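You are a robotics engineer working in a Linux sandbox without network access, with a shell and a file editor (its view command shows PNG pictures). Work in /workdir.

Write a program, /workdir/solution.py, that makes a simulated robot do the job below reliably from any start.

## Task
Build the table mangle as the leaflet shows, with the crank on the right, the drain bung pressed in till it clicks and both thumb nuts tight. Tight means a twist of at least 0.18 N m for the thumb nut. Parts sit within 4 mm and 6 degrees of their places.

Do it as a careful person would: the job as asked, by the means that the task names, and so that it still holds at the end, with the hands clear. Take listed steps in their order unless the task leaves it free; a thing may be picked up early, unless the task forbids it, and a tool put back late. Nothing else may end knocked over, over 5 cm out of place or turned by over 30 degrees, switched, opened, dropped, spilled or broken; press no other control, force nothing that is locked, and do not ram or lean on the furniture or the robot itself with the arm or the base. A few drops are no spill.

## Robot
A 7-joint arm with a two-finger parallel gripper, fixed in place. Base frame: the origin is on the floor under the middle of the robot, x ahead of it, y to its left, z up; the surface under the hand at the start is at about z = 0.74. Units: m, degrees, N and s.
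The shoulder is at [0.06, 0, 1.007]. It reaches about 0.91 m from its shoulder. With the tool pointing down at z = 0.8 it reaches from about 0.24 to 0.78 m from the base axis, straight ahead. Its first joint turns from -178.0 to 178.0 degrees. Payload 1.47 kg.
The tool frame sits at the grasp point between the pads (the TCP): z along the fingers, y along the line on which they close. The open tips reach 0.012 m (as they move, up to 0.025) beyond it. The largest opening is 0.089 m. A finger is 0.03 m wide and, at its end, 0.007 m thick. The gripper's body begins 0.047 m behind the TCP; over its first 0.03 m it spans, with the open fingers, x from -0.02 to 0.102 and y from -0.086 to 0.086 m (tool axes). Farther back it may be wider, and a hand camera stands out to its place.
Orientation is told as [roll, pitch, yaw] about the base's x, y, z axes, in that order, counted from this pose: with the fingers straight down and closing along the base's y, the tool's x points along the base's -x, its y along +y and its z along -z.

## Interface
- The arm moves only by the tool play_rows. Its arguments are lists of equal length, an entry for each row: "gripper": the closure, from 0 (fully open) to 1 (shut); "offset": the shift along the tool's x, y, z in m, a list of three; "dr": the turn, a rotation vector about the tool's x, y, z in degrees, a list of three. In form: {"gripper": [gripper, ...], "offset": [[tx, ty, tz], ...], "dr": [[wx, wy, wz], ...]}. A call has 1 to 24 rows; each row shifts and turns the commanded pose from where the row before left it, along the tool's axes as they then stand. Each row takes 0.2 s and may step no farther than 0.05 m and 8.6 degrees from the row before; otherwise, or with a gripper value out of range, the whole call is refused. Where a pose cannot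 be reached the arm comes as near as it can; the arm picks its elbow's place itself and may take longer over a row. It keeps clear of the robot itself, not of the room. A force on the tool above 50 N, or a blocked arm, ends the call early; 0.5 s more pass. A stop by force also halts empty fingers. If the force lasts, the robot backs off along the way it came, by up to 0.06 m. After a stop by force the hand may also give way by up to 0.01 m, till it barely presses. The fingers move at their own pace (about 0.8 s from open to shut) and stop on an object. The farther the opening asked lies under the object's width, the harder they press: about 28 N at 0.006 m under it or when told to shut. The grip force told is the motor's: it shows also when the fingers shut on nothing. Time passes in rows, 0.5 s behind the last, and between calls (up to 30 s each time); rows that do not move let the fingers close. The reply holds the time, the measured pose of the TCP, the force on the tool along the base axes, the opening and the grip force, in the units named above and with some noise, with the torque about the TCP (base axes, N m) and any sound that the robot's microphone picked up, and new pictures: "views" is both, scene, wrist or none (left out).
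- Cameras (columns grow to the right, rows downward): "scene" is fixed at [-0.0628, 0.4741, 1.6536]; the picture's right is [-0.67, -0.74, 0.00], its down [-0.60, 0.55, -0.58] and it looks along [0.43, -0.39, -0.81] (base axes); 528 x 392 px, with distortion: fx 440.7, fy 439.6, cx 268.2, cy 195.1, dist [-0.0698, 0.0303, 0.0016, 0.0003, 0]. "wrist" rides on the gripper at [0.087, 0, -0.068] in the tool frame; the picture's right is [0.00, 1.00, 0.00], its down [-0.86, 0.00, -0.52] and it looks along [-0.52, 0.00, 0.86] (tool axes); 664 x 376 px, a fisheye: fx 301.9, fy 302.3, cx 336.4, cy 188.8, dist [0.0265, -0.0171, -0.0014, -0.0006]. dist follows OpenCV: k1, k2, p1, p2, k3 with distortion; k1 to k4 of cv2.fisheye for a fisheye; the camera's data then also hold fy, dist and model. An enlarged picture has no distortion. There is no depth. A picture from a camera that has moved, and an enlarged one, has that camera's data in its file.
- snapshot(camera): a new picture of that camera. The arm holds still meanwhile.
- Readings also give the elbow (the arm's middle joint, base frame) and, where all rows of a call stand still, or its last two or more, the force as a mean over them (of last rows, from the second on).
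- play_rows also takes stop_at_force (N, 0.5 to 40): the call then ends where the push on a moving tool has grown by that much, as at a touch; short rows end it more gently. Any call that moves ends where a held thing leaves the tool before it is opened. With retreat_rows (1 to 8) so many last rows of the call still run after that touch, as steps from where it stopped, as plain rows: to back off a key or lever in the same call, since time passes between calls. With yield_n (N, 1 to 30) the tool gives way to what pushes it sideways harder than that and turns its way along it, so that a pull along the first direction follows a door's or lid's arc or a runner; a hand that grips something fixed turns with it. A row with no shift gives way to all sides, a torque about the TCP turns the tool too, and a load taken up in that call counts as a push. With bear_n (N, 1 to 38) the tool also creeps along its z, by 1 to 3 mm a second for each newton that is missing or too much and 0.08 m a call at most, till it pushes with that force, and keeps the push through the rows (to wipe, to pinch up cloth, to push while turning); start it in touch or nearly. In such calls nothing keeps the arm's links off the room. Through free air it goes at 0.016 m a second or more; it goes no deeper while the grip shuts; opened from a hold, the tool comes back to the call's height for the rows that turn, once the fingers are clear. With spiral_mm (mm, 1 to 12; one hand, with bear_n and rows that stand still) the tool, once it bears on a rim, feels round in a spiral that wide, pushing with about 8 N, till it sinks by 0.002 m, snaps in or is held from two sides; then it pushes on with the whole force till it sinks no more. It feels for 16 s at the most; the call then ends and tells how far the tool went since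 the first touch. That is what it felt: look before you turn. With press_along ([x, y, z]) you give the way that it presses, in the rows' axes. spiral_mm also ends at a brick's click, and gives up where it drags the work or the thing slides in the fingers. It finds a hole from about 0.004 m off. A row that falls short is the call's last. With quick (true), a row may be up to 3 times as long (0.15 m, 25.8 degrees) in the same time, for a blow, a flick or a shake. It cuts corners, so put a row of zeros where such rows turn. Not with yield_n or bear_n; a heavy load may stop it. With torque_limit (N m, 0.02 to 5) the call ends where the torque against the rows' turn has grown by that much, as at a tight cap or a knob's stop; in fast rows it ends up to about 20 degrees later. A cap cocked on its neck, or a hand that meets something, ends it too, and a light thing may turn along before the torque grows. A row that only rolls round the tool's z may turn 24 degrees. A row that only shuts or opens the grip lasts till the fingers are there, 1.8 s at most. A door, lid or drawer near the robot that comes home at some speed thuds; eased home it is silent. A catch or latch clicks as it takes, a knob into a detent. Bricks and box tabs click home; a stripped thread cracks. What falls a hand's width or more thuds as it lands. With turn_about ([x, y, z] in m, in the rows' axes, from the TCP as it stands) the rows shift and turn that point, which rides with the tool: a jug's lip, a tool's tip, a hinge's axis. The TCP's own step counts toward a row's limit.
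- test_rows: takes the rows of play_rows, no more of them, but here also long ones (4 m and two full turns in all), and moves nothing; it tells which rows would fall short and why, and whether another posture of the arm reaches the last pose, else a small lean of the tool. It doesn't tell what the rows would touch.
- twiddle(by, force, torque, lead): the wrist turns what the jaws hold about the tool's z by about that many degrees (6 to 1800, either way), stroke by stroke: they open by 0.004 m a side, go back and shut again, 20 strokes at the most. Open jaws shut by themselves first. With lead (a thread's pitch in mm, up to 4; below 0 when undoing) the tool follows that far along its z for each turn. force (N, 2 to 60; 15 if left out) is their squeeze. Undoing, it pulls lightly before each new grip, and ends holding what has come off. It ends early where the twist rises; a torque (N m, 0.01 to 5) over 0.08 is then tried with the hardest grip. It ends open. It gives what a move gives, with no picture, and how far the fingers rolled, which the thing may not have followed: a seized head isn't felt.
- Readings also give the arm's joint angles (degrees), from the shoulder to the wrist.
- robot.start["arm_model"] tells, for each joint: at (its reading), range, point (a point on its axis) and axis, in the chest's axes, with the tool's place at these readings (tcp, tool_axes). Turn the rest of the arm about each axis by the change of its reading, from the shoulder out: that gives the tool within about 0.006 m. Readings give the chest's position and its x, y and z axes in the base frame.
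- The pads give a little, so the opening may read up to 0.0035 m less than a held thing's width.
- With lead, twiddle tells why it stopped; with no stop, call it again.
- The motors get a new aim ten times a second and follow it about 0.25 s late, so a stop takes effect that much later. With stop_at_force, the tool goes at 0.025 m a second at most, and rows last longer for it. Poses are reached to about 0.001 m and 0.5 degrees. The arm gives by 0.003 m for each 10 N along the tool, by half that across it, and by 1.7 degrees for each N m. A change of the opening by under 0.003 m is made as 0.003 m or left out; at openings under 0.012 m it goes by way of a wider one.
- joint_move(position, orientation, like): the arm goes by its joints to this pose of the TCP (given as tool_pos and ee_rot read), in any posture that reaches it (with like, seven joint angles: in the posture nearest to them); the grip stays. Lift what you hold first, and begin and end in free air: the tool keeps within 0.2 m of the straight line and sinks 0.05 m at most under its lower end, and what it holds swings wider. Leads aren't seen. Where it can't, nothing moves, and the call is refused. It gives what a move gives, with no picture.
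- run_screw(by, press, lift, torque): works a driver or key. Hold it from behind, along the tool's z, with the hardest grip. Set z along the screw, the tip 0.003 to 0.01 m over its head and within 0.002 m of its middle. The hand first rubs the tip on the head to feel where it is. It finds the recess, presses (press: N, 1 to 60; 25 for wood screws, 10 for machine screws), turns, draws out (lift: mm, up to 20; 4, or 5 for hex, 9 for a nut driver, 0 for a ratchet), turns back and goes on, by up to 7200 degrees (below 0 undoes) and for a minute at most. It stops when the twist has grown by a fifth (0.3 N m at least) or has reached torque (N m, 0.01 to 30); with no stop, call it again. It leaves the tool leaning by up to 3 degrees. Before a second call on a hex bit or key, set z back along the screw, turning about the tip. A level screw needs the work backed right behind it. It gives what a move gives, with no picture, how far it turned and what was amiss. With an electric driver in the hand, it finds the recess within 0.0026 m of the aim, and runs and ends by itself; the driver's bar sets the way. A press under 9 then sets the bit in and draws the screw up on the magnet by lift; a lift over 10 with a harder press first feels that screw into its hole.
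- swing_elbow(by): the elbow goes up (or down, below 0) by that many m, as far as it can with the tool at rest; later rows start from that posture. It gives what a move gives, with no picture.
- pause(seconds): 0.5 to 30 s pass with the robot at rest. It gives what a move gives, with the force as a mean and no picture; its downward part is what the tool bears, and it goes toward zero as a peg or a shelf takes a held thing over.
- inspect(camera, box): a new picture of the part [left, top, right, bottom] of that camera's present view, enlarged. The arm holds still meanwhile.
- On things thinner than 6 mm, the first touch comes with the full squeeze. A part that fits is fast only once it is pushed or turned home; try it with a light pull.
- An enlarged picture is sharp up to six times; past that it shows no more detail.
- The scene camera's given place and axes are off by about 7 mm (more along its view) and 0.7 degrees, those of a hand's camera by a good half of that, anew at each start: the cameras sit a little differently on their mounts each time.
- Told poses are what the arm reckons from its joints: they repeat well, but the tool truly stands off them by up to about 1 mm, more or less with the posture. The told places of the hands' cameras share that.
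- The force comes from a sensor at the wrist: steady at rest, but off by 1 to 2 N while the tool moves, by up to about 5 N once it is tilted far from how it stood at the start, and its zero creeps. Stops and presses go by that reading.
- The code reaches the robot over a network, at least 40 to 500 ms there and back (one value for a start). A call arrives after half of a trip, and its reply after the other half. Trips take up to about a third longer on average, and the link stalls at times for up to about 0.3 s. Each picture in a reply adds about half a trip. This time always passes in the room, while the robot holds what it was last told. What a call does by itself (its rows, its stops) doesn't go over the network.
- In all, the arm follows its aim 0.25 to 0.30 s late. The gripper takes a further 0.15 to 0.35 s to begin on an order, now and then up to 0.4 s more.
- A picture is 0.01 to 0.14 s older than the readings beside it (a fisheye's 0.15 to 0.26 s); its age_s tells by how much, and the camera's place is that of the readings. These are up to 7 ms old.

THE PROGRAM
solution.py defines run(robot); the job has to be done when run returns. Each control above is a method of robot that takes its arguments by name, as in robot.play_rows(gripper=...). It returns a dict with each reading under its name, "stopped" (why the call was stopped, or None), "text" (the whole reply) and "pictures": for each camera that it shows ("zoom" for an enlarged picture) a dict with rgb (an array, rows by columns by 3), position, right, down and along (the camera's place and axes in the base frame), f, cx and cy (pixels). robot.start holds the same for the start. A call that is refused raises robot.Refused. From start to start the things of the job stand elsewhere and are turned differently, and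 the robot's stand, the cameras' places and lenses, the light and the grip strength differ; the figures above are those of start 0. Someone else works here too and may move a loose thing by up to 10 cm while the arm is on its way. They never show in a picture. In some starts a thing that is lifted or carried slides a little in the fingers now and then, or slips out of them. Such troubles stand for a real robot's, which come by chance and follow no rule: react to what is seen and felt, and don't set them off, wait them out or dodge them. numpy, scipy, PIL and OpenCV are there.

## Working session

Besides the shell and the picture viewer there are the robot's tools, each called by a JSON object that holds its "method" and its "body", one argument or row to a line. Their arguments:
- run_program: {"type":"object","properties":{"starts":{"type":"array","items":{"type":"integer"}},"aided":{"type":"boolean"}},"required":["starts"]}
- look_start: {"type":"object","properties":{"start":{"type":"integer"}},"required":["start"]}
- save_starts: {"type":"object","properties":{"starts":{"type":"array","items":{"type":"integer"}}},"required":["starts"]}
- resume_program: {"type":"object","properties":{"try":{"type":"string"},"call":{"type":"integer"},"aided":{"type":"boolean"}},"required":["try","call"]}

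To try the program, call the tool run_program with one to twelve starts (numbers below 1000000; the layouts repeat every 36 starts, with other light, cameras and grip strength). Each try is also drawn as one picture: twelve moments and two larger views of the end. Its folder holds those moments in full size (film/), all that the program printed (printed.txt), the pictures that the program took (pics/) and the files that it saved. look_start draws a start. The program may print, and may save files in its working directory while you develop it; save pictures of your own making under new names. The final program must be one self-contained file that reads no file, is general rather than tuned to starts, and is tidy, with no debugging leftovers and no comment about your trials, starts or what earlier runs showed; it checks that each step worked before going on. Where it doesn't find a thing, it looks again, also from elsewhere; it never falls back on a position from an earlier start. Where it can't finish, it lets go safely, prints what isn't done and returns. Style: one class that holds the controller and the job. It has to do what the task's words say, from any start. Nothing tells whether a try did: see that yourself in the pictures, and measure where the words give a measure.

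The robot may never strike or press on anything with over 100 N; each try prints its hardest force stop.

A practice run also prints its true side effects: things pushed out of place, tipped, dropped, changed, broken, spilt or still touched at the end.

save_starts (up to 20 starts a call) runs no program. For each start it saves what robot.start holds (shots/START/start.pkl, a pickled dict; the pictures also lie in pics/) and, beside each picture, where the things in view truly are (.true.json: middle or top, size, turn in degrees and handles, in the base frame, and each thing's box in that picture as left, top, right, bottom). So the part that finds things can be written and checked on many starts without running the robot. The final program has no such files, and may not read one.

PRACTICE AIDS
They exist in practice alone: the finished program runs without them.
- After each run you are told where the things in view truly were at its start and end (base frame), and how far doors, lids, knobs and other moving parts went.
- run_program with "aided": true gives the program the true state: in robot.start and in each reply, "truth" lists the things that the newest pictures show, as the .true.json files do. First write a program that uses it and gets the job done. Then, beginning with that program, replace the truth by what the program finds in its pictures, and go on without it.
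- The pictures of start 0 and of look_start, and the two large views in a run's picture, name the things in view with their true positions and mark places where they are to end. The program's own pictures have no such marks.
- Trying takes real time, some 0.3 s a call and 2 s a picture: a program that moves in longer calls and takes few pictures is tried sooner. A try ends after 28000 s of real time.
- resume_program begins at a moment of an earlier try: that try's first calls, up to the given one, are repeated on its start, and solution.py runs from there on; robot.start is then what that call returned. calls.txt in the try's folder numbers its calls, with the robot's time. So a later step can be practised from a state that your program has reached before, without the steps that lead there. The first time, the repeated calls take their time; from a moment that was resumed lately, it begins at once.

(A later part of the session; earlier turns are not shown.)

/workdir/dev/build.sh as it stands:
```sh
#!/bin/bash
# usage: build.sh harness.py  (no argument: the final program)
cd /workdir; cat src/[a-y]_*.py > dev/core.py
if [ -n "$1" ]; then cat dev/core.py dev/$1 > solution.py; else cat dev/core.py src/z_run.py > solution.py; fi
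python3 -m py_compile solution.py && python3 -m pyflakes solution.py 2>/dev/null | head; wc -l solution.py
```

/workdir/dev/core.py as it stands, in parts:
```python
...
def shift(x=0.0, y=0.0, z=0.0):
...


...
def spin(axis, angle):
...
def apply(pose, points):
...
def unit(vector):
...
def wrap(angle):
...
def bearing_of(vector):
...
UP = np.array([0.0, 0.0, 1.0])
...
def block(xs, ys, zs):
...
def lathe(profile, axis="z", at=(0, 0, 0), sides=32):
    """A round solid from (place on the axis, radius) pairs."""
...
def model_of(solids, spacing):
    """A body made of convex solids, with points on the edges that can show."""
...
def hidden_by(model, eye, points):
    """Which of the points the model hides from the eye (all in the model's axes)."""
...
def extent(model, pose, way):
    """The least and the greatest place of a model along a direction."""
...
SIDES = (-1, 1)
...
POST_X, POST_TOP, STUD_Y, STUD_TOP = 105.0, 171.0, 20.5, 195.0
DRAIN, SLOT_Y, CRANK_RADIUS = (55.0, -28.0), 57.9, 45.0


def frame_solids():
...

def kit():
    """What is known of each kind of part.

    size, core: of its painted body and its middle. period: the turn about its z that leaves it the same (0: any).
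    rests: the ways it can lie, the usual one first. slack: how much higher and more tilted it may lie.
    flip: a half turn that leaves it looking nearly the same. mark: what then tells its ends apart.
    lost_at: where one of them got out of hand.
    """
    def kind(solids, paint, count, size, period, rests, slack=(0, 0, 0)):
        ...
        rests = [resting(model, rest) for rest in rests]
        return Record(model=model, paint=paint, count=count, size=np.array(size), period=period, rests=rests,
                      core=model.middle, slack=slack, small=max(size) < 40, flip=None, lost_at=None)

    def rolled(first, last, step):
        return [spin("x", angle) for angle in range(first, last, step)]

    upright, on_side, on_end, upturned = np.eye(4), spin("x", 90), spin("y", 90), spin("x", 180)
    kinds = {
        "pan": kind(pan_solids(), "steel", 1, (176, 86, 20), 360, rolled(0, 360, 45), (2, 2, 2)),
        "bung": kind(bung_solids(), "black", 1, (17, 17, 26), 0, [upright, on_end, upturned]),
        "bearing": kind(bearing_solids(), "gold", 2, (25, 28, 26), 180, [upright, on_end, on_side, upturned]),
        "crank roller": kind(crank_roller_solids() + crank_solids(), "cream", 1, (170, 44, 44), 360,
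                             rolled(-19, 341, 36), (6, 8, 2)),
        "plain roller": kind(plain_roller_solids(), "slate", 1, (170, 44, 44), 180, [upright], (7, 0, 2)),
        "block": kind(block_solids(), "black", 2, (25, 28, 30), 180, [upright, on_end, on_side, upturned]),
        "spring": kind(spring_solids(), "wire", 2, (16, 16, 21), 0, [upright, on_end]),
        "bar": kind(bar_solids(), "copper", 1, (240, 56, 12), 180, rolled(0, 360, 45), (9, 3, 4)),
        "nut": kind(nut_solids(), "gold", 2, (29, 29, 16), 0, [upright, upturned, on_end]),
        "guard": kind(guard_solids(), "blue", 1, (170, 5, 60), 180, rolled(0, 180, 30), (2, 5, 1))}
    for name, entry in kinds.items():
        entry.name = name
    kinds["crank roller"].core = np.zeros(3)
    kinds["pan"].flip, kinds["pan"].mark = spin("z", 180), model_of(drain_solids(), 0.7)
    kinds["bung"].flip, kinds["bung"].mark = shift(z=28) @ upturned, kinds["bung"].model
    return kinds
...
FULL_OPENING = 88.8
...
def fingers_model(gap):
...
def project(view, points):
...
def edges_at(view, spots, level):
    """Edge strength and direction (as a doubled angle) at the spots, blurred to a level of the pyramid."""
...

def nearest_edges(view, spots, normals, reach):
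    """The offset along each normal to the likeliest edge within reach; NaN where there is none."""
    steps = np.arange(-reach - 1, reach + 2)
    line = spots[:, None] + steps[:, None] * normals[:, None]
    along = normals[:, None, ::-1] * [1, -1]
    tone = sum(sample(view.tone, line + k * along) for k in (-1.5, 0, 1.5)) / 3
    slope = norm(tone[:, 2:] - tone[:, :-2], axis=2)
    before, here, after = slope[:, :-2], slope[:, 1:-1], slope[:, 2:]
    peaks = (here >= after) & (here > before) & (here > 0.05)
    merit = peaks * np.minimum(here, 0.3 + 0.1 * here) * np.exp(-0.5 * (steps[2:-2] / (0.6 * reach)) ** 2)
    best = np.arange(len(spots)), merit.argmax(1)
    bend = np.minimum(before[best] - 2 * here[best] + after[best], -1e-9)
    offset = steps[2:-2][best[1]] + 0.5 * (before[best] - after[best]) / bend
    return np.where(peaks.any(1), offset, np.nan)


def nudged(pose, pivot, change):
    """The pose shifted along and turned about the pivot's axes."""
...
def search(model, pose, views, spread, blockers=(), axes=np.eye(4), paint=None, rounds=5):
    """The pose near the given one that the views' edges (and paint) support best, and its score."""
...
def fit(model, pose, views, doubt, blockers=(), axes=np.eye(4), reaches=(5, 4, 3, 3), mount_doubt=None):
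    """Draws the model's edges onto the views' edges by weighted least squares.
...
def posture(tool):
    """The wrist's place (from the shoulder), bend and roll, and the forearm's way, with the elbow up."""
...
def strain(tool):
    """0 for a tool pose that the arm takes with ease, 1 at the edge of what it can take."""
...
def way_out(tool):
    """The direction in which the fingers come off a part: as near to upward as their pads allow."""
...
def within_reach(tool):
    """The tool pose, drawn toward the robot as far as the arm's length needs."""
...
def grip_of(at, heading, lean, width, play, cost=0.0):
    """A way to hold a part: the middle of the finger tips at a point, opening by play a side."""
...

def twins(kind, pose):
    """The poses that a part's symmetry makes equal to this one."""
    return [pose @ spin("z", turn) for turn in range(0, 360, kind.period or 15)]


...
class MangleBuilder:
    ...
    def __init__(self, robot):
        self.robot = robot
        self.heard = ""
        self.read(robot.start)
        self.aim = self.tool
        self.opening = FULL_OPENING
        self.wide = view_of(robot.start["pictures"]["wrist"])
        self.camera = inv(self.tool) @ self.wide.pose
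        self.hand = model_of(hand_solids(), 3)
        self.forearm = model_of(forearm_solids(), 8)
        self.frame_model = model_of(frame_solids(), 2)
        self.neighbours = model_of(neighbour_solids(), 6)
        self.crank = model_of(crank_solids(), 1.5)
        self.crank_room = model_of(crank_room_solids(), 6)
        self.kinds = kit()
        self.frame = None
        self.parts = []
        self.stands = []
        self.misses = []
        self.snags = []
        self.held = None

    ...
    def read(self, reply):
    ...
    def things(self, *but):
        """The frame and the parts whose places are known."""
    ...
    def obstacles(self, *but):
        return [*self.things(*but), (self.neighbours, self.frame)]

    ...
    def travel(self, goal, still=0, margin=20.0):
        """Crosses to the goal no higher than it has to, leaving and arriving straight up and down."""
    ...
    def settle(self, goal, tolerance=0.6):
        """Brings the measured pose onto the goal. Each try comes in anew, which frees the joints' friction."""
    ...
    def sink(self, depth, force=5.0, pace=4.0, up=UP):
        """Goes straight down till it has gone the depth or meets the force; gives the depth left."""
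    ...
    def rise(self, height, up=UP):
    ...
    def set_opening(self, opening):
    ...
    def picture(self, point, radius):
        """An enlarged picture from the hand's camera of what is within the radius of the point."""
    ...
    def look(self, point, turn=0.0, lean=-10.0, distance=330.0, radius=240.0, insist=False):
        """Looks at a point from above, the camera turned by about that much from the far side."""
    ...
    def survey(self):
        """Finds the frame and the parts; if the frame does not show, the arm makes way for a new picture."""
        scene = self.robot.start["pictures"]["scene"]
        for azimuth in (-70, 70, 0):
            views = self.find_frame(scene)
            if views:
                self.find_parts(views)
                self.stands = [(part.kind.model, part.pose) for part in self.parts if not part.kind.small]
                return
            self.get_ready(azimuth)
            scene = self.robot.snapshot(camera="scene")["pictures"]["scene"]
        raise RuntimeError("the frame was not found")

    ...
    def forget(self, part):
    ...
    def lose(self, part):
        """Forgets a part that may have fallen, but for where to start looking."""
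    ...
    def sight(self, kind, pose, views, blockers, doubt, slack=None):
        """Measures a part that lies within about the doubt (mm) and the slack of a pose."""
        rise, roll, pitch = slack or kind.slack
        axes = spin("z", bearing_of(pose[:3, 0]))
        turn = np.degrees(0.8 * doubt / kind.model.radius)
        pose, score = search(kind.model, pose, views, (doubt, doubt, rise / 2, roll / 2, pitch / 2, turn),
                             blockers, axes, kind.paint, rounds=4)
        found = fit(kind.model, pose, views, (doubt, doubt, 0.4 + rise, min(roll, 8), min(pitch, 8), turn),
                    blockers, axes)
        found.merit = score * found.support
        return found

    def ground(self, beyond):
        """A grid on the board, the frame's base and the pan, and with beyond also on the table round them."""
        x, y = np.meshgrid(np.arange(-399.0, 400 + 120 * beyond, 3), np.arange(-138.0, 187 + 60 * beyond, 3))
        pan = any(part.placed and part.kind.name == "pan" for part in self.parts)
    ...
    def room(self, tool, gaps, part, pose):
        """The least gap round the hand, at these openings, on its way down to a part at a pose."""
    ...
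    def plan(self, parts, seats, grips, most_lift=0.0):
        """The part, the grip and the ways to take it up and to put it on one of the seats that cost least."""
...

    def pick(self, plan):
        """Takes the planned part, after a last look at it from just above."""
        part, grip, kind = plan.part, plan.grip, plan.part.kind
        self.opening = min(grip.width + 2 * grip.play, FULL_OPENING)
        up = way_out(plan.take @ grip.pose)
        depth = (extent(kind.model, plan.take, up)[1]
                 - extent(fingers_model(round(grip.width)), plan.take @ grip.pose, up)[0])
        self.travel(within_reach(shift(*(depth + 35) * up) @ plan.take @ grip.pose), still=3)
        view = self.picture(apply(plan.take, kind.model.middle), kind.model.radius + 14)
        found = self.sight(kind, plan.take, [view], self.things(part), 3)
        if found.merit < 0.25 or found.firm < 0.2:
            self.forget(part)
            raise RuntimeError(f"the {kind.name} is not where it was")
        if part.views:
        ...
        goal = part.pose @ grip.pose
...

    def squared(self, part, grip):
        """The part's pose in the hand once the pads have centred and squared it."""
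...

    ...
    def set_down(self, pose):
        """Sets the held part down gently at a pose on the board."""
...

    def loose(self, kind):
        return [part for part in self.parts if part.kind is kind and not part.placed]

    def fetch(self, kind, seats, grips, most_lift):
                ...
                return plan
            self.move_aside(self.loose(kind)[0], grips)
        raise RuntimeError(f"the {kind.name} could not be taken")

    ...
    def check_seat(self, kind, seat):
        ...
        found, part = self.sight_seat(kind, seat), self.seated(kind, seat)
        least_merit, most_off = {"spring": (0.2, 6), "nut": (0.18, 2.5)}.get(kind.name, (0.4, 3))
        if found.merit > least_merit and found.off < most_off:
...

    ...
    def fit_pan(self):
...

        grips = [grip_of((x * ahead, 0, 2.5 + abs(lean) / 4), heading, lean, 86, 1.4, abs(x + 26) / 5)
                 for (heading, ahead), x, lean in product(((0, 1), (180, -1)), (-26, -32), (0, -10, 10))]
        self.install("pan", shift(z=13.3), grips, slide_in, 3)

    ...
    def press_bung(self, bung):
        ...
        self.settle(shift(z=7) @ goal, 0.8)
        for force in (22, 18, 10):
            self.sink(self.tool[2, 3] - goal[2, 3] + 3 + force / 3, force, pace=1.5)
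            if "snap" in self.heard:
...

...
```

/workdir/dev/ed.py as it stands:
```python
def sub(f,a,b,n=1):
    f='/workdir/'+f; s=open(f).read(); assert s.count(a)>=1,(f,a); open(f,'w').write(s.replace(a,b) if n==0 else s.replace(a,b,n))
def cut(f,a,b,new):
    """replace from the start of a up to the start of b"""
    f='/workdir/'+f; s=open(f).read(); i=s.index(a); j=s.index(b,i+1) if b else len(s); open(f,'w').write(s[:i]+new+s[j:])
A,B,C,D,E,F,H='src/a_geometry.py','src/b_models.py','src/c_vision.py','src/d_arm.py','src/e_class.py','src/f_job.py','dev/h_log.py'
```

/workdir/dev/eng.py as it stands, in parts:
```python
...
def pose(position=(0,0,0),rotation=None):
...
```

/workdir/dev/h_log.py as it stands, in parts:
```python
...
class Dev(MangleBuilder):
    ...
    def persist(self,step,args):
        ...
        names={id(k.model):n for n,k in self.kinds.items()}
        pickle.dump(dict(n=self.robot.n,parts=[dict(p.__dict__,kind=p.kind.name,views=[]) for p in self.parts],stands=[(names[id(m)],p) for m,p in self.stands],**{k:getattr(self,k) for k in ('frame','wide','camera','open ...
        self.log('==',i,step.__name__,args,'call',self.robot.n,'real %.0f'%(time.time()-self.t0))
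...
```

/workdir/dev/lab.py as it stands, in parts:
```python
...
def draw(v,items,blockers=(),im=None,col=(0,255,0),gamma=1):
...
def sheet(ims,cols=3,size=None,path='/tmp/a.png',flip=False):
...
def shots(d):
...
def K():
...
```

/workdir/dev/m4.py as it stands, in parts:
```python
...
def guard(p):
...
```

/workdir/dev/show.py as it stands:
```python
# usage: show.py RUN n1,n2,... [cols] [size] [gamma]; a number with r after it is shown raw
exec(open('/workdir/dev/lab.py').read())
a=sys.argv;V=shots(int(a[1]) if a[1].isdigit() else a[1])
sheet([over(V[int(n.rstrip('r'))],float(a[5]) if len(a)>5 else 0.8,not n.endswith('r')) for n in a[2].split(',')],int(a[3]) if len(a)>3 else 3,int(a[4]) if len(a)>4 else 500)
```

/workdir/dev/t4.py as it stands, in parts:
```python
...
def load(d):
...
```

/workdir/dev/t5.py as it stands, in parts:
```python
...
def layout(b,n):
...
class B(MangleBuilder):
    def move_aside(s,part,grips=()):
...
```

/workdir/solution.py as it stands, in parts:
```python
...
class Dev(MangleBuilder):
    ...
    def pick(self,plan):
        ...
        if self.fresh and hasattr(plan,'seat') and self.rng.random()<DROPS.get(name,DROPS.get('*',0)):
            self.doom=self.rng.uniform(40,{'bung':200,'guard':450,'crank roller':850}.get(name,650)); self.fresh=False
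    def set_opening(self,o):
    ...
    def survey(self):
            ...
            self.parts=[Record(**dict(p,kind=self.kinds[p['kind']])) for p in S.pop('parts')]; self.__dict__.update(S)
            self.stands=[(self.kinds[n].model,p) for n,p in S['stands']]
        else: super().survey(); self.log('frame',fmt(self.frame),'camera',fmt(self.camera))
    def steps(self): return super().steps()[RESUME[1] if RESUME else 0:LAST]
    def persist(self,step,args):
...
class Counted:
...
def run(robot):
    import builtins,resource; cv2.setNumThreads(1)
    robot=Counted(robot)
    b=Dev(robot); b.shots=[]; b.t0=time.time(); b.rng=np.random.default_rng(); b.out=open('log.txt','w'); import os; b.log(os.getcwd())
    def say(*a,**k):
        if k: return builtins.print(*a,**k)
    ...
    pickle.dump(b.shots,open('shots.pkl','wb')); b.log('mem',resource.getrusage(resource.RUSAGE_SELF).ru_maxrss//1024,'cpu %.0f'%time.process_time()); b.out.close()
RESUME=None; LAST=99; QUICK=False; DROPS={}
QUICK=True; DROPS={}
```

```bash
cd /workdir; python3 - <<'E'
exec(open('dev/ed.py').read())
sub(B,'(176, 86, 20), 360, rolled(0, 360, 45)','(176, 86, 20), 360, [upright, *leaning]')
sub(B,'(240, 56, 12), 180, rolled(0, 360, 45)','(240, 56, 12), 180, [upright, *leaning]')
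sub(B,'''    kinds = {
        "pan"''','''    leaning = rolled(-90, 0, 45) + rolled(45, 91, 45)
    kinds = {
        "pan"''')
sub(F,"2.5 + abs(lean) / 4), heading, lean, 86","6 + abs(lean) / 4), heading, lean, 86")
sub(F,"grips, slide_in, 3)","grips, slide_in)")
sub(F,'''        for force in (22, 18, 10):
            self.sink(self.tool[2, 3] - goal[2, 3] + 3 + force / 3, force, pace=1.5)''','''        for force in (28, 40, 40):
            self.sink(self.tool[2, 3] - goal[2, 3] + force / 2, force, pace=1.5)''')
sub(C,'''def nearest_edges(''','''def busyness(view, points):
    """How thick the edges lie where the points show; a spring's coils give well over a half."""
    return np.median(norm(edges_at(view, project(view, points)[None], 0)[0], axis=1))


def nearest_edges(''')
sub(E,'''        found.merit = score * found.support
        return found

    def check_seat''','''        found.merit = score * found.support
        if kind.name == "spring":
            found.merit = busyness(view, apply(self.frame @ seat, lathe(product(range(4, 21, 2), (2, 4, 6)), sides=12)))
        return found

    def check_seat''')
sub(E,'{"spring": (0.2, 6), "nut": (0.18, 2.5)}','{"pan": (0.4, 2.2), "spring": (0.45, 6), "nut": (0.18, 2.5)}')
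sub(E,'''        self.travel(within_reach(shift(*(depth + 35) * up) @ plan.take @ grip.pose), still=3)
        view = self.picture(apply(plan.take, kind.model.middle), kind.model.radius + 14)
''','''        view = self.last_look(part, within_reach(shift(*(depth + 35) * up) @ plan.take @ grip.pose))
''')
sub(E,'''    def pick(self, plan):''','''    def last_look(self, part, hover):
        """Goes to the hover pose and gives a picture of the part; from straight above if it is hidden from there."""
        model, eye = part.kind.model, (hover @ self.camera)[:3, 3]
        middle, skin = apply(part.pose, model.middle), apply(part.pose, model.skin)
        hidden = [hidden_by(other, apply(inv(pose), eye), apply(inv(pose), skin)) for other, pose in self.things(part)]
        view = None
        if np.any(hidden, axis=0).mean() > 0.4:
            view = self.look(middle, wrap(bearing_of(hover[:3, 0]) - bearing_of(middle)), -30, 200, model.radius + 14)
        self.travel(hover, still=3)
        return view or self.picture(middle, model.radius + 14)

    def pick(self, plan):''')
E
python3 dev/show.py 023_start0 72r,71r,5r,4r 2 664 0.7
```

```text
(no output)
```

View /tmp/a.png

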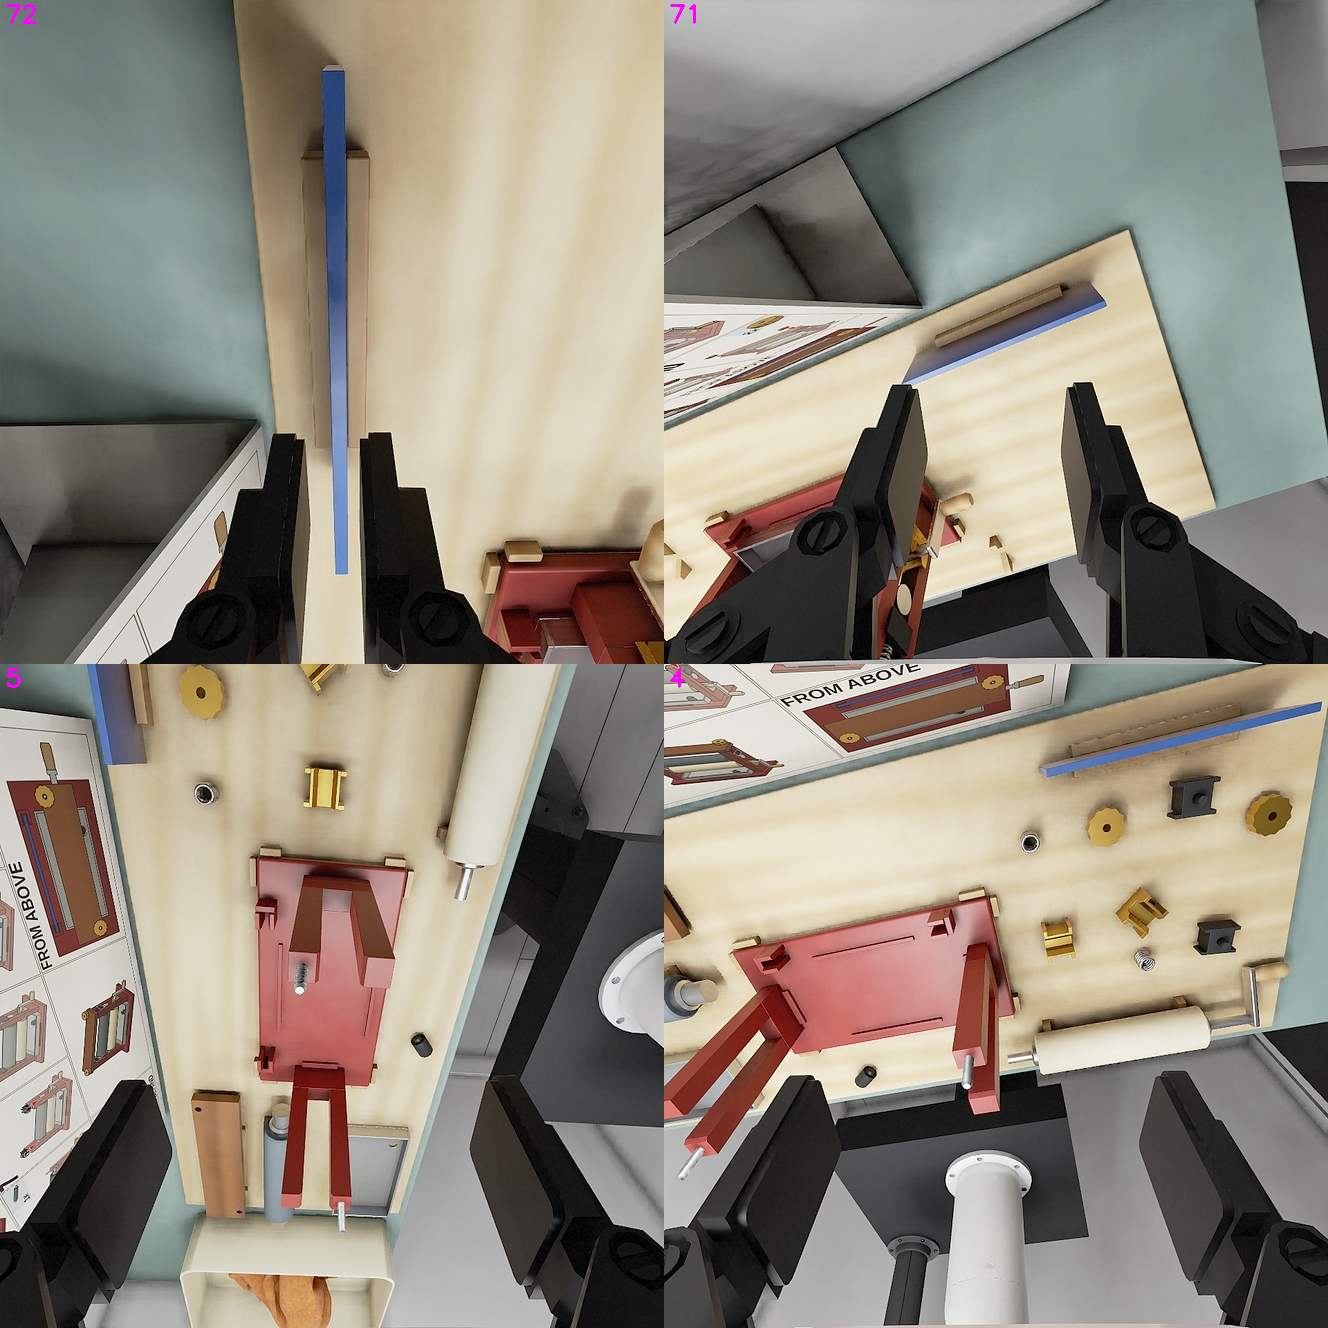

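```bash
cd /workdir; cat > dev/t9.py <<'E'
exec(open('/workdir/dev/lab.py').read())
sets=[]
for run,ns in (('023_start0',(72,71,5)),('023_start21',(55,54,70,69))):
    V=shots(run); last=V[max(ns)]
    g=[p for n,p,_ in last.s['parts'] if n=='guard'][0]
    vs=[V[n] for n in ns if n>6]
    g=fit(K()['guard'].model,g,vs,(2,2,1,2,1,1),axes=spin('z',bearing_of(g[:3,0]))).pose
    print(run,(inv(last.s['frame'])@g)[:3,3].round(1))
    sets.append((g,vs))
res=[]
for L in (48,50,52):
  for W in (9,10,11,12,13):
    for H in range(8,24,2):
        m=model_of([block((-L,L),(s*2.8,s*W),(0,H)) for s in SIDES],2)
        sc=np.mean([search(m,g,vs,(.5,.3,0,0,0,0),[(K()['guard'].model,g)],spin('z',bearing_of(g[:3,0])),rounds=1)[1] for g,vs in sets])
        res.append((round(sc,3),L,W,H))
print(sorted(res)[::-1][:8])
E
python3 dev/t9.py
```

```text
023_start0 [270.1 154.3   0.6]
023_start21 [270.4 158.8   0.6]
[(np.float64(0.557), 52, 11, 8), (np.float64(0.55), 52, 11, 12), (np.float64(0.55), 52, 11, 10), (np.float64(0.547), 50, 11, 8), (np.float64(0.544), 52, 11, 20), (np.float64(0.543), 52, 10, 8), (np.float64(0.541), 52, 10, 18), (np.float64(0.54), 52, 11, 16)]
```

```bash
cd /workdir; cat > dev/t9.py <<'E'
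exec(open('/workdir/dev/lab.py').read())
V=shots('023_start21'); g=[p for n,p,_ in V[70].s['parts'] if n=='guard'][0]
g=fit(K()['guard'].model,g,[V[n] for n in (55,70,69)],(2,2,1,2,1,1),axes=spin('z',bearing_of(g[:3,0]))).pose
v=V[55]
def hit(v,u,ax,val):
    T=inv(g)@v.pose; d=T[:3,:3]@np.r_[(np.array(u)-v.centre)/v.focal,1]; return (T[:3,3]+d*(val-T[ax,3])/d[ax]).round(1)
side=np.sign((inv(g)@v.pose)[1,3]); print((inv(g)@v.pose)[:3,3])
p=hit(v,(176,221),1,side*2.8); print(p)
print(hit(v,(177,183),2,p[2]), hit(v,(184,163),2,-0.6))
im=cv2.resize(draw(v,[],gamma=.7)[130:260,130:300],None,fx=4,fy=4); 
v2=shots('023_start0')[72]; im2=cv2.resize(draw(v2,[],gamma=.9)[120:185,290:375],None,fx=8,fy=8)
cv2.imwrite('/tmp/a.png',np.hstack([im,im2]))
E
python3 dev/t9.py
```

```text
[-30.07089493  69.31374132 140.43437201]
[-58.5   2.8  17.7]
[-57.2  10.6  17.7] [-59.2   6.3  -0.6]
```

```bash
cd /workdir; cat > dev/t9.py <<'E'
exec(open('/workdir/dev/lab.py').read())
sets=[]
for run,ns in (('023_start0',(72,71)),('023_start21',(55,70,69))):
    V=shots(run); last=V[max(ns)]
    g=[p for n,p,_ in last.s['parts'] if n=='guard'][0]
    vs=[V[n] for n in ns if n>6]
    g=fit(K()['guard'].model,g,vs,(2,2,.3,2,1,1),axes=spin('z',bearing_of(g[:3,0]))).pose
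    g[2,3]=749
    sets.append((g,vs))
res=[]
for L in range(52,66,2):
  for W in (10,11,12):
    for H in range(10,28,2):
        m=model_of([block((-L,L),(s*2.8,s*W),(0,H)) for s in SIDES],1)
        sc=np.mean([search(m,g,vs,(.5,.3,0,0,0,0),[(K()['guard'].model,g)],spin('z',bearing_of(g[:3,0])),rounds=1)[1] for g,vs in sets])
        res.append((round(float(sc),3),L,W,H))
print(sorted(res)[::-1][:8])
ims=[]
for H in (16,20):
  m=model_of([block((-60,60),(s*3,s*11),(0,H)) for s in SIDES],2)
  g,vs=sets[0]; ims.append(cv2.resize(draw(vs[0],[(m,g)],[(K()['guard'].model,g)])[110:230,275:395],(400,400)))
  ims.append(cv2.resize(draw(vs[1],[(m,g)],[(K()['guard'].model,g)])[230:410,250:430],(400,400)))
  g,vs=sets[1]; ims.append(cv2.resize(draw(vs[0],[(m,g)],[(K()['guard'].model,g)],gamma=.7)[110:290,130:310],(400,400)))
sheet(ims,3)
E
python3 dev/t9.py
```

```text
[(0.562, 60, 11, 18), (0.557, 60, 11, 16), (0.543, 60, 10, 16), (0.541, 58, 11, 18), (0.539, 58, 10, 16), (0.538, 60, 11, 20), (0.537, 60, 11, 14), (0.536, 58, 11, 16)]
```

```bash
cd /workdir; python3 - <<'E'
exec(open('dev/ed.py').read())
sub(B,'''def kit():''','''def rail_solids():
    """The two strips on the board between which the guard stands at first."""
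    return [block((-60, 60), (s * 3, s * RAIL_EDGE), (0, RAIL_TOP)) for s in SIDES]


def kit():''')
sub(B,'''DRAIN, SLOT_Y, CRANK_RADIUS = (55.0, -28.0), 57.9, 45.0
''','''DRAIN, SLOT_Y, CRANK_RADIUS = (55.0, -28.0), 57.9, 45.0
RAIL_EDGE, RAIL_TOP = 11.0, 18.0
''')
sub(E,'''        self.stands = []
''','''        self.stands = []
        self.rails = []
''')
sub(E,'''        return [*self.things(*but), (self.neighbours, self.frame)]''','''        return [*self.things(*but), (self.neighbours, self.frame), *self.rails]''')
sub(E,'''                self.stands = [(part.kind.model, part.pose) for part in self.parts if not part.kind.small]
''','''                self.stands = [(part.kind.model, part.pose) for part in self.parts if not part.kind.small]
                self.rails = [(model_of(rail_solids(), 2), shift(*(part.pose - self.frame)[:2, 3]) @ self.frame)
                              for part in self.loose(self.kinds["guard"])]
''')
cut(E,'''    def pick(self, plan):''','''    def squared(''','''    def pick(self, plan):
        """Takes the planned part, after a last look at it from just above."""
        part, kind = plan.part, plan.part.kind
        self.opening = min(plan.grip.width + 2 * plan.grip.play, FULL_OPENING)
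        part.pose = plan.take
        view = self.last_look(part, hover_over(kind, part.pose, plan.grip, 35))
        found = self.sight(kind, part.pose, [view], self.things(part), 3)
        if found.merit < 0.25 or found.firm < 0.2:
            self.forget(part)
            raise RuntimeError(f"the {kind.name} is not where it was")
        if part.views:
            found = self.sight(kind, found.pose, [view, *part.views], self.things(part), 1.5)
        part.pose, part.views, part.home = found.pose, [], found.pose
        self.grasp(part, plan.grip)

    def grasp(self, part, grip):
        """Lowers the open fingers round a part, shuts them and lifts it."""
        goal = part.pose @ grip.pose
        up = way_out(goal)
        self.settle(hover_over(part.kind, part.pose, grip, 4), 0.4 if grip.play < 3 else 0.8)
        depth = (self.tool - goal)[:3, 3] @ up
        if self.sink(depth, up=up) > max(2, 0.25 * depth):
            self.snags.append(self.tool)
            self.rise(depth + 16, up)
            self.lose(part)
            raise RuntimeError(f"the fingers met something at the {part.kind.name}")
        self.set_opening(grip.width - 8)
        if not -4 < self.gap - grip.width < 2.5:
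            self.set_opening(grip.width + 2 * grip.play)
            self.rise(depth + 16, up)
            self.lose(part)
            raise RuntimeError(f"the fingers missed the {part.kind.name}")
        part.width, part.in_hand = self.gap, inv(self.tool) @ part.pose
        part.in_hand = self.squared(part, grip)
        self.held = part
        self.rise(30, unit(up + UP))

''')
sub(E,"        self.travel(hover, still=3)\n","        self.travel(within_reach(hover), still=3)\n")
sub(D,'''def twins(''','''def hover_over(kind, pose, grip, height):
    """The tool pose on the way to a grip at which the finger tips are that high over the part."""
    tool = pose @ grip.pose
    up = way_out(tool)
    depth = extent(kind.model, pose, up)[1] - extent(fingers_model(round(grip.width)), tool, up)[0]
    return shift(*(depth + height) * up) @ tool


def twins(''')
sub(E,'''            self.move_aside(self.loose(kind)[0], grips)
''','''            if kind.name == "guard" and self.rails:
                return self.scoop_up(self.loose(kind)[0], seats)
            self.move_aside(self.loose(kind)[0], grips)
''')
sub(E,'''    def loose(self, kind):''','''    def lay_on_rails(self, guard, rails):
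        """Takes the lying guard by its edges and lays it across the rails, jutting out toward the robot."""
        grips = []
        for x, heading, lean in product((0, 30, -30, 55, -55), (0, 180), (0, 10, -10)):
            grips.append(grip_of((x, 0, abs(lean) / 4 - 1.2), heading, lean, 60, 4, abs(x) / 10))
            grips[-1].pose = shift(z=30) @ spin("x", 90) @ grips[-1].pose
        plan = self.plan([guard], [inv(self.frame) @ rails @ shift(0, 24, RAIL_TOP + 2.5) @ spin("x", 90)], grips)
        if not plan:
            self.lose(guard)
            raise RuntimeError("the hand has no room to take the guard")
        self.pick(plan)
        self.set_down(self.frame @ plan.seat)

    def scoop_up(self, guard, seats):
        """Gets a lying guard by its faces: on the rails, a finger reaches under its edge and tilts it up."""
        kind, rails = guard.kind, self.rails[0][1]
        self.lay_on_rails(guard, rails)
        view = self.look(apply(guard.pose, kind.core), 0, -10, 280, 110)
        found = self.sight(kind, guard.pose, [view], self.things(guard), 4, (0, 0, 0))
        guard.home = found.pose
        guard.pose = nudged(found.pose, rails @ shift(0, RAIL_EDGE, RAIL_TOP), [0, 0, 0, -32, 0, 0])
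        plan = self.plan([guard], seats, [grip_of((0, 0, 38), 0, 0, 5, 28)])
        if found.merit < 0.4 or not plan:
            self.lose(guard)
            raise RuntimeError("the guard cannot be tilted up")
        guard.pose, self.opening = plan.take, 61
        self.travel(hover_over(kind, guard.pose, plan.grip, 25))
        self.grasp(guard, plan.grip)
        return plan

    def loose(self, kind):''')
sub(H,"for k in ('frame','wide','camera','opening','aim','heard')","for k in ('frame','wide','camera','opening','aim','heard','rails')")
E
sed -n 1,200p dev/t5.py | cut -c1-200; cat dev/resume.sh
```

```text
# offline planner test on the true layouts
exec(open('/workdir/dev/lab.py').read())
class Stop(Exception): pass
def layout(b,n):
    T={x['name']:x for c in ('scene','wrist') for x in json.load(open(f'/workdir/shots/{n}/pics/000_{c}.true.json'))['things']}
    if 'mangle frame' in T:
        f=T['mangle frame'];yaw=f['yaw'];c=np.array(f['centre'])*1000
        if abs(wrap(yaw+90-bearing_of(c)))>90: yaw+=180
        b.frame=shift(c[0],c[1],749)@spin('z',yaw)@shift(y=-4)
    else: b.frame=b.spot_frame(view_of(b.robot.start['pictures']['scene']));yaw=bearing_of(b.frame[:3,0])
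    b.parts=[]
    for x in truth(n):
        k=b.kinds[x['name']];r=k.rests[1] if x['name']=='bung' and x['tilt']>45 else k.rests[0];y=x['yaw']
        if 'roller' in x['name']: y=yaw+(180 if FLIP and 'crank' in x['name'] else 0)
        if x['name']=='bung': y+=90+180*FLIP
        if x['name']=='pan': y+=180*FLIP
        p=spin('z',y)@r;z=x['c'][2]-749-apply(p,k.model.middle)[2]
        if x['name']=='crank roller': z=4
        b.parts.append(Record(kind=k,pose=shift(x['c'][0],x['c'][1],749+max(z,0))@p,placed=False,fallen=False))
class B(MangleBuilder):
    def move_aside(s,part,grips=()):
        try: part.pose=s.plan_move(part,grips).put;out.append('(aside %s)'%part.kind.name)
        except RuntimeError: out.append('(aside FAIL)')
    def install(s,name,seat,grips,put,most_lift=0,aims=None):
        k=s.kinds[name];t=time.time()
        if not s.loose(k): out.append(name[:3]+':none');s.parts.append(Record(kind=k,pose=s.frame@seat,placed=True));raise Stop
        p=s.plan(s.loose(k),aims or [seat],grips,most_lift);note=''
        for _ in range(3):
            if p: break
            try:
                m=s.plan_move(s.loose(k)[0],grips);m.part.pose=m.put;note+='+'
                p=s.plan(s.loose(k),aims or [seat],grips,most_lift)
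            except RuntimeError: break
        out.append(name[:3]+note+(':%.0f'%p.cost if p else ':FAIL'))
        part=p.part if p else s.loose(k)[0];part.pose=s.frame@seat@spin('x',-70*(name=='crank roller'));part.placed=True
        raise Stop
for n in eval(sys.argv[1]) if __name__=='__main__' else ():
  for FLIP in (0,1):
    class R: start=pickle.load(open(f'/workdir/shots/{n}/start.pkl','rb'))
    b=B(R);layout(b,n);out=[];t=time.time()
    for name,step,args in b.steps()[:5 if FLIP else 99]:
        try: step(*args)
        except Stop: pass
    print(n,FLIP,round(time.time()-t),*(out if not FLIP else [out[i] for i in (0,1,4)]),flush=True)
#!/bin/bash
# usage: resume.sh RUN STEP [LAST]; builds solution.py to go on from that step, prints the call
cd /workdir; dev/build.sh h_log.py; d=$(basename $(ls -d runs/$1*|head -1))
echo "RESUME=('$d',$2); LAST=${3:-99}" >> solution.py; grep "== $2 " runs/$d/log.txt; echo $d
```

```bash
cd /workdir; python3 - <<'E'
exec(open('dev/ed.py').read())
sub(E,"        guard.home = found.pose\n","")
sub(E,"        guard.pose, self.opening = plan.take, 61\n","""        guard.pose, self.opening = plan.take, 61
        guard.home = max(twins(kind, rails), key=lambda pose: pose[:3, 0] @ plan.take[:3, 0])
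""")
E
cat > dev/t10.py <<'E'
import sys; N=eval(sys.argv[1]); sys.argv[1]='[]'
exec(open('/workdir/dev/t5.py').read()); FLIP=0
rng=np.random.default_rng(0)
for n in N:
    class R: start=pickle.load(open(f'/workdir/shots/{n}/start.pkl','rb'))
    b=B(R);layout(b,n);out=[]; k=b.kinds['guard']
    if not b.loose(k): continue
    g=b.loose(k)[0]; b.rails=[(model_of(rail_solids(),2),shift(*(g.pose-b.frame)[:2,3])@b.frame)]; rails=b.rails[0][1]
    b.parts=[g]+[Record(kind=b.kinds[nm],pose=b.frame@shift(z=z),placed=True) for nm,z in (('pan',13),('plain roller',113),('bar',171))]
    res=[]
    b.pick=lambda p:res.append('%.0f'%p.cost); b.set_down=lambda p:None; b.lose=lambda p:None
    for x,y,t in ((250,100,10),(150,130,-20),(60,120,0),(0,140,5),(200,60,40)):
        g.pose=b.frame@shift(x,y,0)@spin('z',t)@k.rests[3]
        try: b.lay_on_rails(g,rails)
        except RuntimeError: res.append('X')
    flat=rails@shift(0,24,20.5)@spin('x',90)
    g.pose=nudged(flat, rails @ shift(0, RAIL_EDGE, RAIL_TOP), [0, 0, 0, -32, 0, 0])
    p=b.plan([g],[shift(0, SLOT_Y + 27, 48) @ spin("x", -12)],[grip_of((0,0,38),0,0,5,28)])
    print(n,res,p and round(p.cost,1),[(round(strain(t@grip_of((0,0,38),0,0,5,28).pose),2),np.round(posture(t@grip_of((0,0,38),0,0,5,28).pose)[1:3])) for t in twins(k,g.pose)],round(b.room(g.pose@grip_of((0,0,38),0,0,5,28).pose,(4,61),g,g.pose),1))
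E
python3 dev/t10.py "range(0,36,2)"
```

```text
0 ['7', '2', '3', '2', '2'] 9.6 [(0, array([39., 67.])), (np.float64(0.22), array([ 39., 113.]))] 6.4
2 ['7', '2', '3', '2', '2'] 9.7 [(np.float64(0.17), array([31., 61.])), (np.float64(0.31), array([ 31., 119.]))] 6.4
4 ['2', '2', '3', '2', '2'] 9.7 [(np.float64(0.19), array([31., 54.])), (np.float64(0.43), array([ 31., 126.]))] 6.4
6 ['9', '8', '9', '8', '10'] 10.7 [(np.float64(0.43), array([26., 53.])), (np.float64(0.46), array([ 26., 127.]))] 6.4
8 ['8', '6', '7', '6', '8'] 9.6 [(np.float64(0.12), array([32., 46.])), (np.float64(0.57), array([ 32., 134.]))] 6.4
10 ['7', '2', '3', '2', '2'] 9.6 [(0, array([38., 72.])), (np.float64(0.14), array([ 38., 108.]))] 6.4
12 ['5', '2', '3', '2', '2'] 9.6 [(0, array([38., 68.])), (np.float64(0.2), array([ 38., 112.]))] 6.4
14 ['7', '2', '3', '2', '2'] 17.5 [(np.float64(0.58), array([22., 75.])), (np.float64(0.58), array([ 22., 105.]))] 6.4
16 ['6', '2', '3', '2', '2'] 9.6 [(0, array([43., 69.])), (np.float64(0.19), array([ 43., 111.]))] 6.4
18 ['7', '2', '3', '2', '2'] 9.6 [(0, array([43., 64.])), (np.float64(0.26), array([ 43., 116.]))] 6.4
20 ['7', '2', '3', '2', '2'] 9.6 [(0, array([39., 67.])), (np.float64(0.22), array([ 39., 113.]))] 6.4
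22 ['8', '3', '4', '3', '3'] 11.6 [(np.float64(0.49), array([24., 60.])), (np.float64(0.49), array([ 24., 120.]))] 6.4
24 ['8', '3', '4', '3', '3'] 11.6 [(np.float64(0.49), array([24., 60.])), (np.float64(0.49), array([ 24., 120.]))] 6.4
26 ['6', '3', '4', '3', '3'] 10.9 [(np.float64(0.46), array([25., 59.])), (np.float64(0.46), array([ 25., 121.]))] 6.4
28 ['7', '3', '4', '3', '3'] 10.2 [(np.float64(0.37), array([27., 56.])), (np.float64(0.4), array([ 27., 124.]))] 6.4
30 ['7', '2', '3', '2', '2'] 9.7 [(np.float64(0.05), array([34., 75.])), (np.float64(0.08), array([ 34., 105.]))] 6.4
32 ['14', '16', '15', '14', 'X'] 9.7 [(np.float64(0.24), array([30., 43.])), (np.float64(0.62), array([ 30., 137.]))] 6.4
34 ['7', '2', '3', '2', '2'] 10.6 [(np.float64(0.34), array([27., 77.])), (np.float64(0.34), array([ 27., 103.]))] 6.4
```

```bash
cd /workdir; python3 - <<'E'
exec(open('dev/ed.py').read())
sub(H,"""            self.stands=[(self.kinds[n].model,p) for n,p in S['stands']]
""","""            self.stands=[(self.kinds[n].model,p) for n,p in S['stands']]
            if not self.rails: self.rails=[(model_of(rail_solids(),2),shift(*(g.pose-self.frame)[:2,3])@self.frame) for g in self.loose(self.kinds['guard'])]
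""")
sub(H,"self.doom=self.rng.uniform(40,{'bung':200,'guard':450,'crank roller':850}.get(name,650))","self.doom=self.rng.uniform(*DOOM or (40,{'bung':200,'guard':400,'crank roller':850}.get(name,650)))")
sub(H,"DROPS={}","DROPS={}; DOOM=None")
E
dev/resume.sh 023_start0 13; echo "DROPS={'guard':1}; DOOM=(150,220)" >> solution.py
```

```text
1821 solution.py
  693 == 13 fit_guard () call 375 real 914
023_start0
```

{"method": "resume_program", "body": {
  "try": "023_start0",
  "call": 375
}}

```text
start 0: the program crashed; ended at 693 s after 0 calls; force stops 0; side effects: none; picture: runs/024_start0/film.png
truly, at the start (base frame, m): drip pan middle [0.33, 0.32, 0.759], turned -90.0 degrees; crank roller middle [0.319, -0.222, 0.771], turned 0.0 degrees; plain roller middle [0.45, 0.3, 0.776], turned -7.0 degrees; bronze bearing middle [0.425, -0.15, 0.762], turned -90.0 degrees; pressure block middle [0.522, -0.268, 0.765], turned 176.0 degrees; pressure spring middle [0.516, -0.139, 0.76], turned 144.0 degrees; bronze bearing middle [0.435, -0.227, 0.762], turned 41.0 degrees; pressure block middle [0.397, -0.294, 0.765], turned 174.0 degrees; pressure spring middle [0.385, -0.229, 0.76], turned 107.0 degrees; top bar middle [0.53, 0.305, 0.763], turned -90.0 degrees; splash guard middle [0.565, -0.24, 0.779], turned -90.0 degrees; thumb nut middle [0.514, -0.201, 0.757], turned 12.0 degrees; thumb nut middle [0.495, -0.33, 0.757], turned -90.0 degrees; drain bung middle [0.3, 0.092, 0.757], turned 50.0 degrees; mangle leaflet middle [0.675, 0.03, 0.883], turned -90.0 degrees; mangle frame middle [0.414, 0.03, 0.846], turned -90.0 degrees
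truly, at the end (base frame, m): drip pan middle [0.411, 0.03, 0.773], turned -90.0 degrees; crank roller middle [0.41, 0.005, 0.803], turned 180.0 degrees; plain roller middle [0.41, 0.03, 0.862], turned -178.0 degrees; bronze bearing middle [0.41, -0.076, 0.812], turned -90.0 degrees; pressure block middle [0.41, -0.075, 0.889], turned -90.0 degrees; pressure spring middle [0.411, -0.076, 0.908], turned -128.0 degrees; bronze bearing middle [0.41, 0.135, 0.812], turned 90.0 degrees; pressure block middle [0.41, 0.134, 0.889], turned -90.0 degrees; top bar middle [0.41, 0.03, 0.926], turned 90.0 degrees; splash guard middle [0.565, -0.24, 0.779], turned -90.0 degrees; thumb nut middle [0.431, -0.075, 0.946], turned -33.0 degrees; thumb nut middle [0.39, 0.135, 0.946], turned -69.0 degrees; drain bung middle [0.384, -0.025, 0.776], turned 42.0 degrees; mangle frame middle [0.414, 0.03, 0.846], turned -90.0 degrees; mangle board middle [0.43, 0.03, 0.751], turned -90.0 degrees; mangle leaflet middle [0.675, 0.03, 0.883], turned -90.0 degrees
Traceback (most recent call last):
  File "solution.py", line 1812, in run
    b=Dev(robot); b.shots=[]; b.t0=time.time(); b.rng=np.random.default_rng(); b.out=open('log.txt','w'); import os; b.log(os.getcwd())
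  File "solution.py", line 768, in __init__
    self.wide = view_of(robot.start["pictures"]["wrist"])
                        ~~~~~~~~~~~~~~~~~~~~~~~^^^^^^^^^
KeyError: 'wrist'
```

```bash
cd /workdir; python3 - <<'E'
exec(open('dev/ed.py').read())
sub(H,"    robot=Counted(robot)\n","""    robot=Counted(robot)
    if RESUME: robot.start=dict(robot.start,pictures=pickle.load(open('/workdir/shots/0/start.pkl','rb'))['pictures'])
""")
E
dev/resume.sh 023_start0 13; echo "DROPS={'guard':1}; DOOM=(150,220)" >> solution.py
```

```text
1822 solution.py
  693 == 13 fit_guard () call 375 real 914
023_start0
```

{"method": "resume_program", "body": {
  "try": "023_start0",
  "call": 375
}}

```text
start 0: the program ran to its end; ended at 1102 s after 216 calls; force stops 0; side effects: none; picture: runs/025_start0/film.png
truly, at the start (base frame, m): drip pan middle [0.33, 0.32, 0.759], turned -90.0 degrees; crank roller middle [0.319, -0.222, 0.771], turned 0.0 degrees; plain roller middle [0.45, 0.3, 0.776], turned -7.0 degrees; bronze bearing middle [0.425, -0.15, 0.762], turned -90.0 degrees; pressure block middle [0.522, -0.268, 0.765], turned 176.0 degrees; pressure spring middle [0.516, -0.139, 0.76], turned 144.0 degrees; bronze bearing middle [0.435, -0.227, 0.762], turned 41.0 degrees; pressure block middle [0.397, -0.294, 0.765], turned 174.0 degrees; pressure spring middle [0.385, -0.229, 0.76], turned 107.0 degrees; top bar middle [0.53, 0.305, 0.763], turned -90.0 degrees; splash guard middle [0.565, -0.24, 0.779], turned -90.0 degrees; thumb nut middle [0.514, -0.201, 0.757], turned 12.0 degrees; thumb nut middle [0.495, -0.33, 0.757], turned -90.0 degrees; drain bung middle [0.3, 0.092, 0.757], turned 50.0 degrees; mangle leaflet middle [0.675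, 0.03, 0.883], turned -90.0 degrees; mangle frame middle [0.414, 0.03, 0.846], turned -90.0 degrees
truly, at the end (base frame, m): drip pan middle [0.411, 0.03, 0.773], turned -90.0 degrees; crank roller middle [0.41, 0.005, 0.803], turned 180.0 degrees; plain roller middle [0.41, 0.03, 0.862], turned -179.0 degrees; bronze bearing middle [0.41, -0.076, 0.812], turned -90.0 degrees; pressure block middle [0.41, -0.075, 0.889], turned -90.0 degrees; bronze bearing middle [0.41, 0.135, 0.812], turned 90.0 degrees; pressure block middle [0.41, 0.134, 0.889], turned -90.0 degrees; top bar middle [0.41, 0.03, 0.926], turned 90.0 degrees; splash guard middle [0.48, 0.027, 0.779], turned 90.0 degrees; thumb nut middle [0.43, -0.075, 0.946], turned -33.0 degrees; thumb nut middle [0.389, 0.135, 0.946], turned -69.0 degrees; drain bung middle [0.383, -0.025, 0.776], turned 42.0 degrees; mangle frame middle [0.414, 0.03, 0.846], turned -90.0 degrees; mangle board middle [0.43, 0.03, 0.751], turned -90.0 degrees; mangle leaflet middle [0.675, 0.03, 0.883], turned -90.0 degrees
Stopped: a step went wrong too often. Not done: the splash guard.
```

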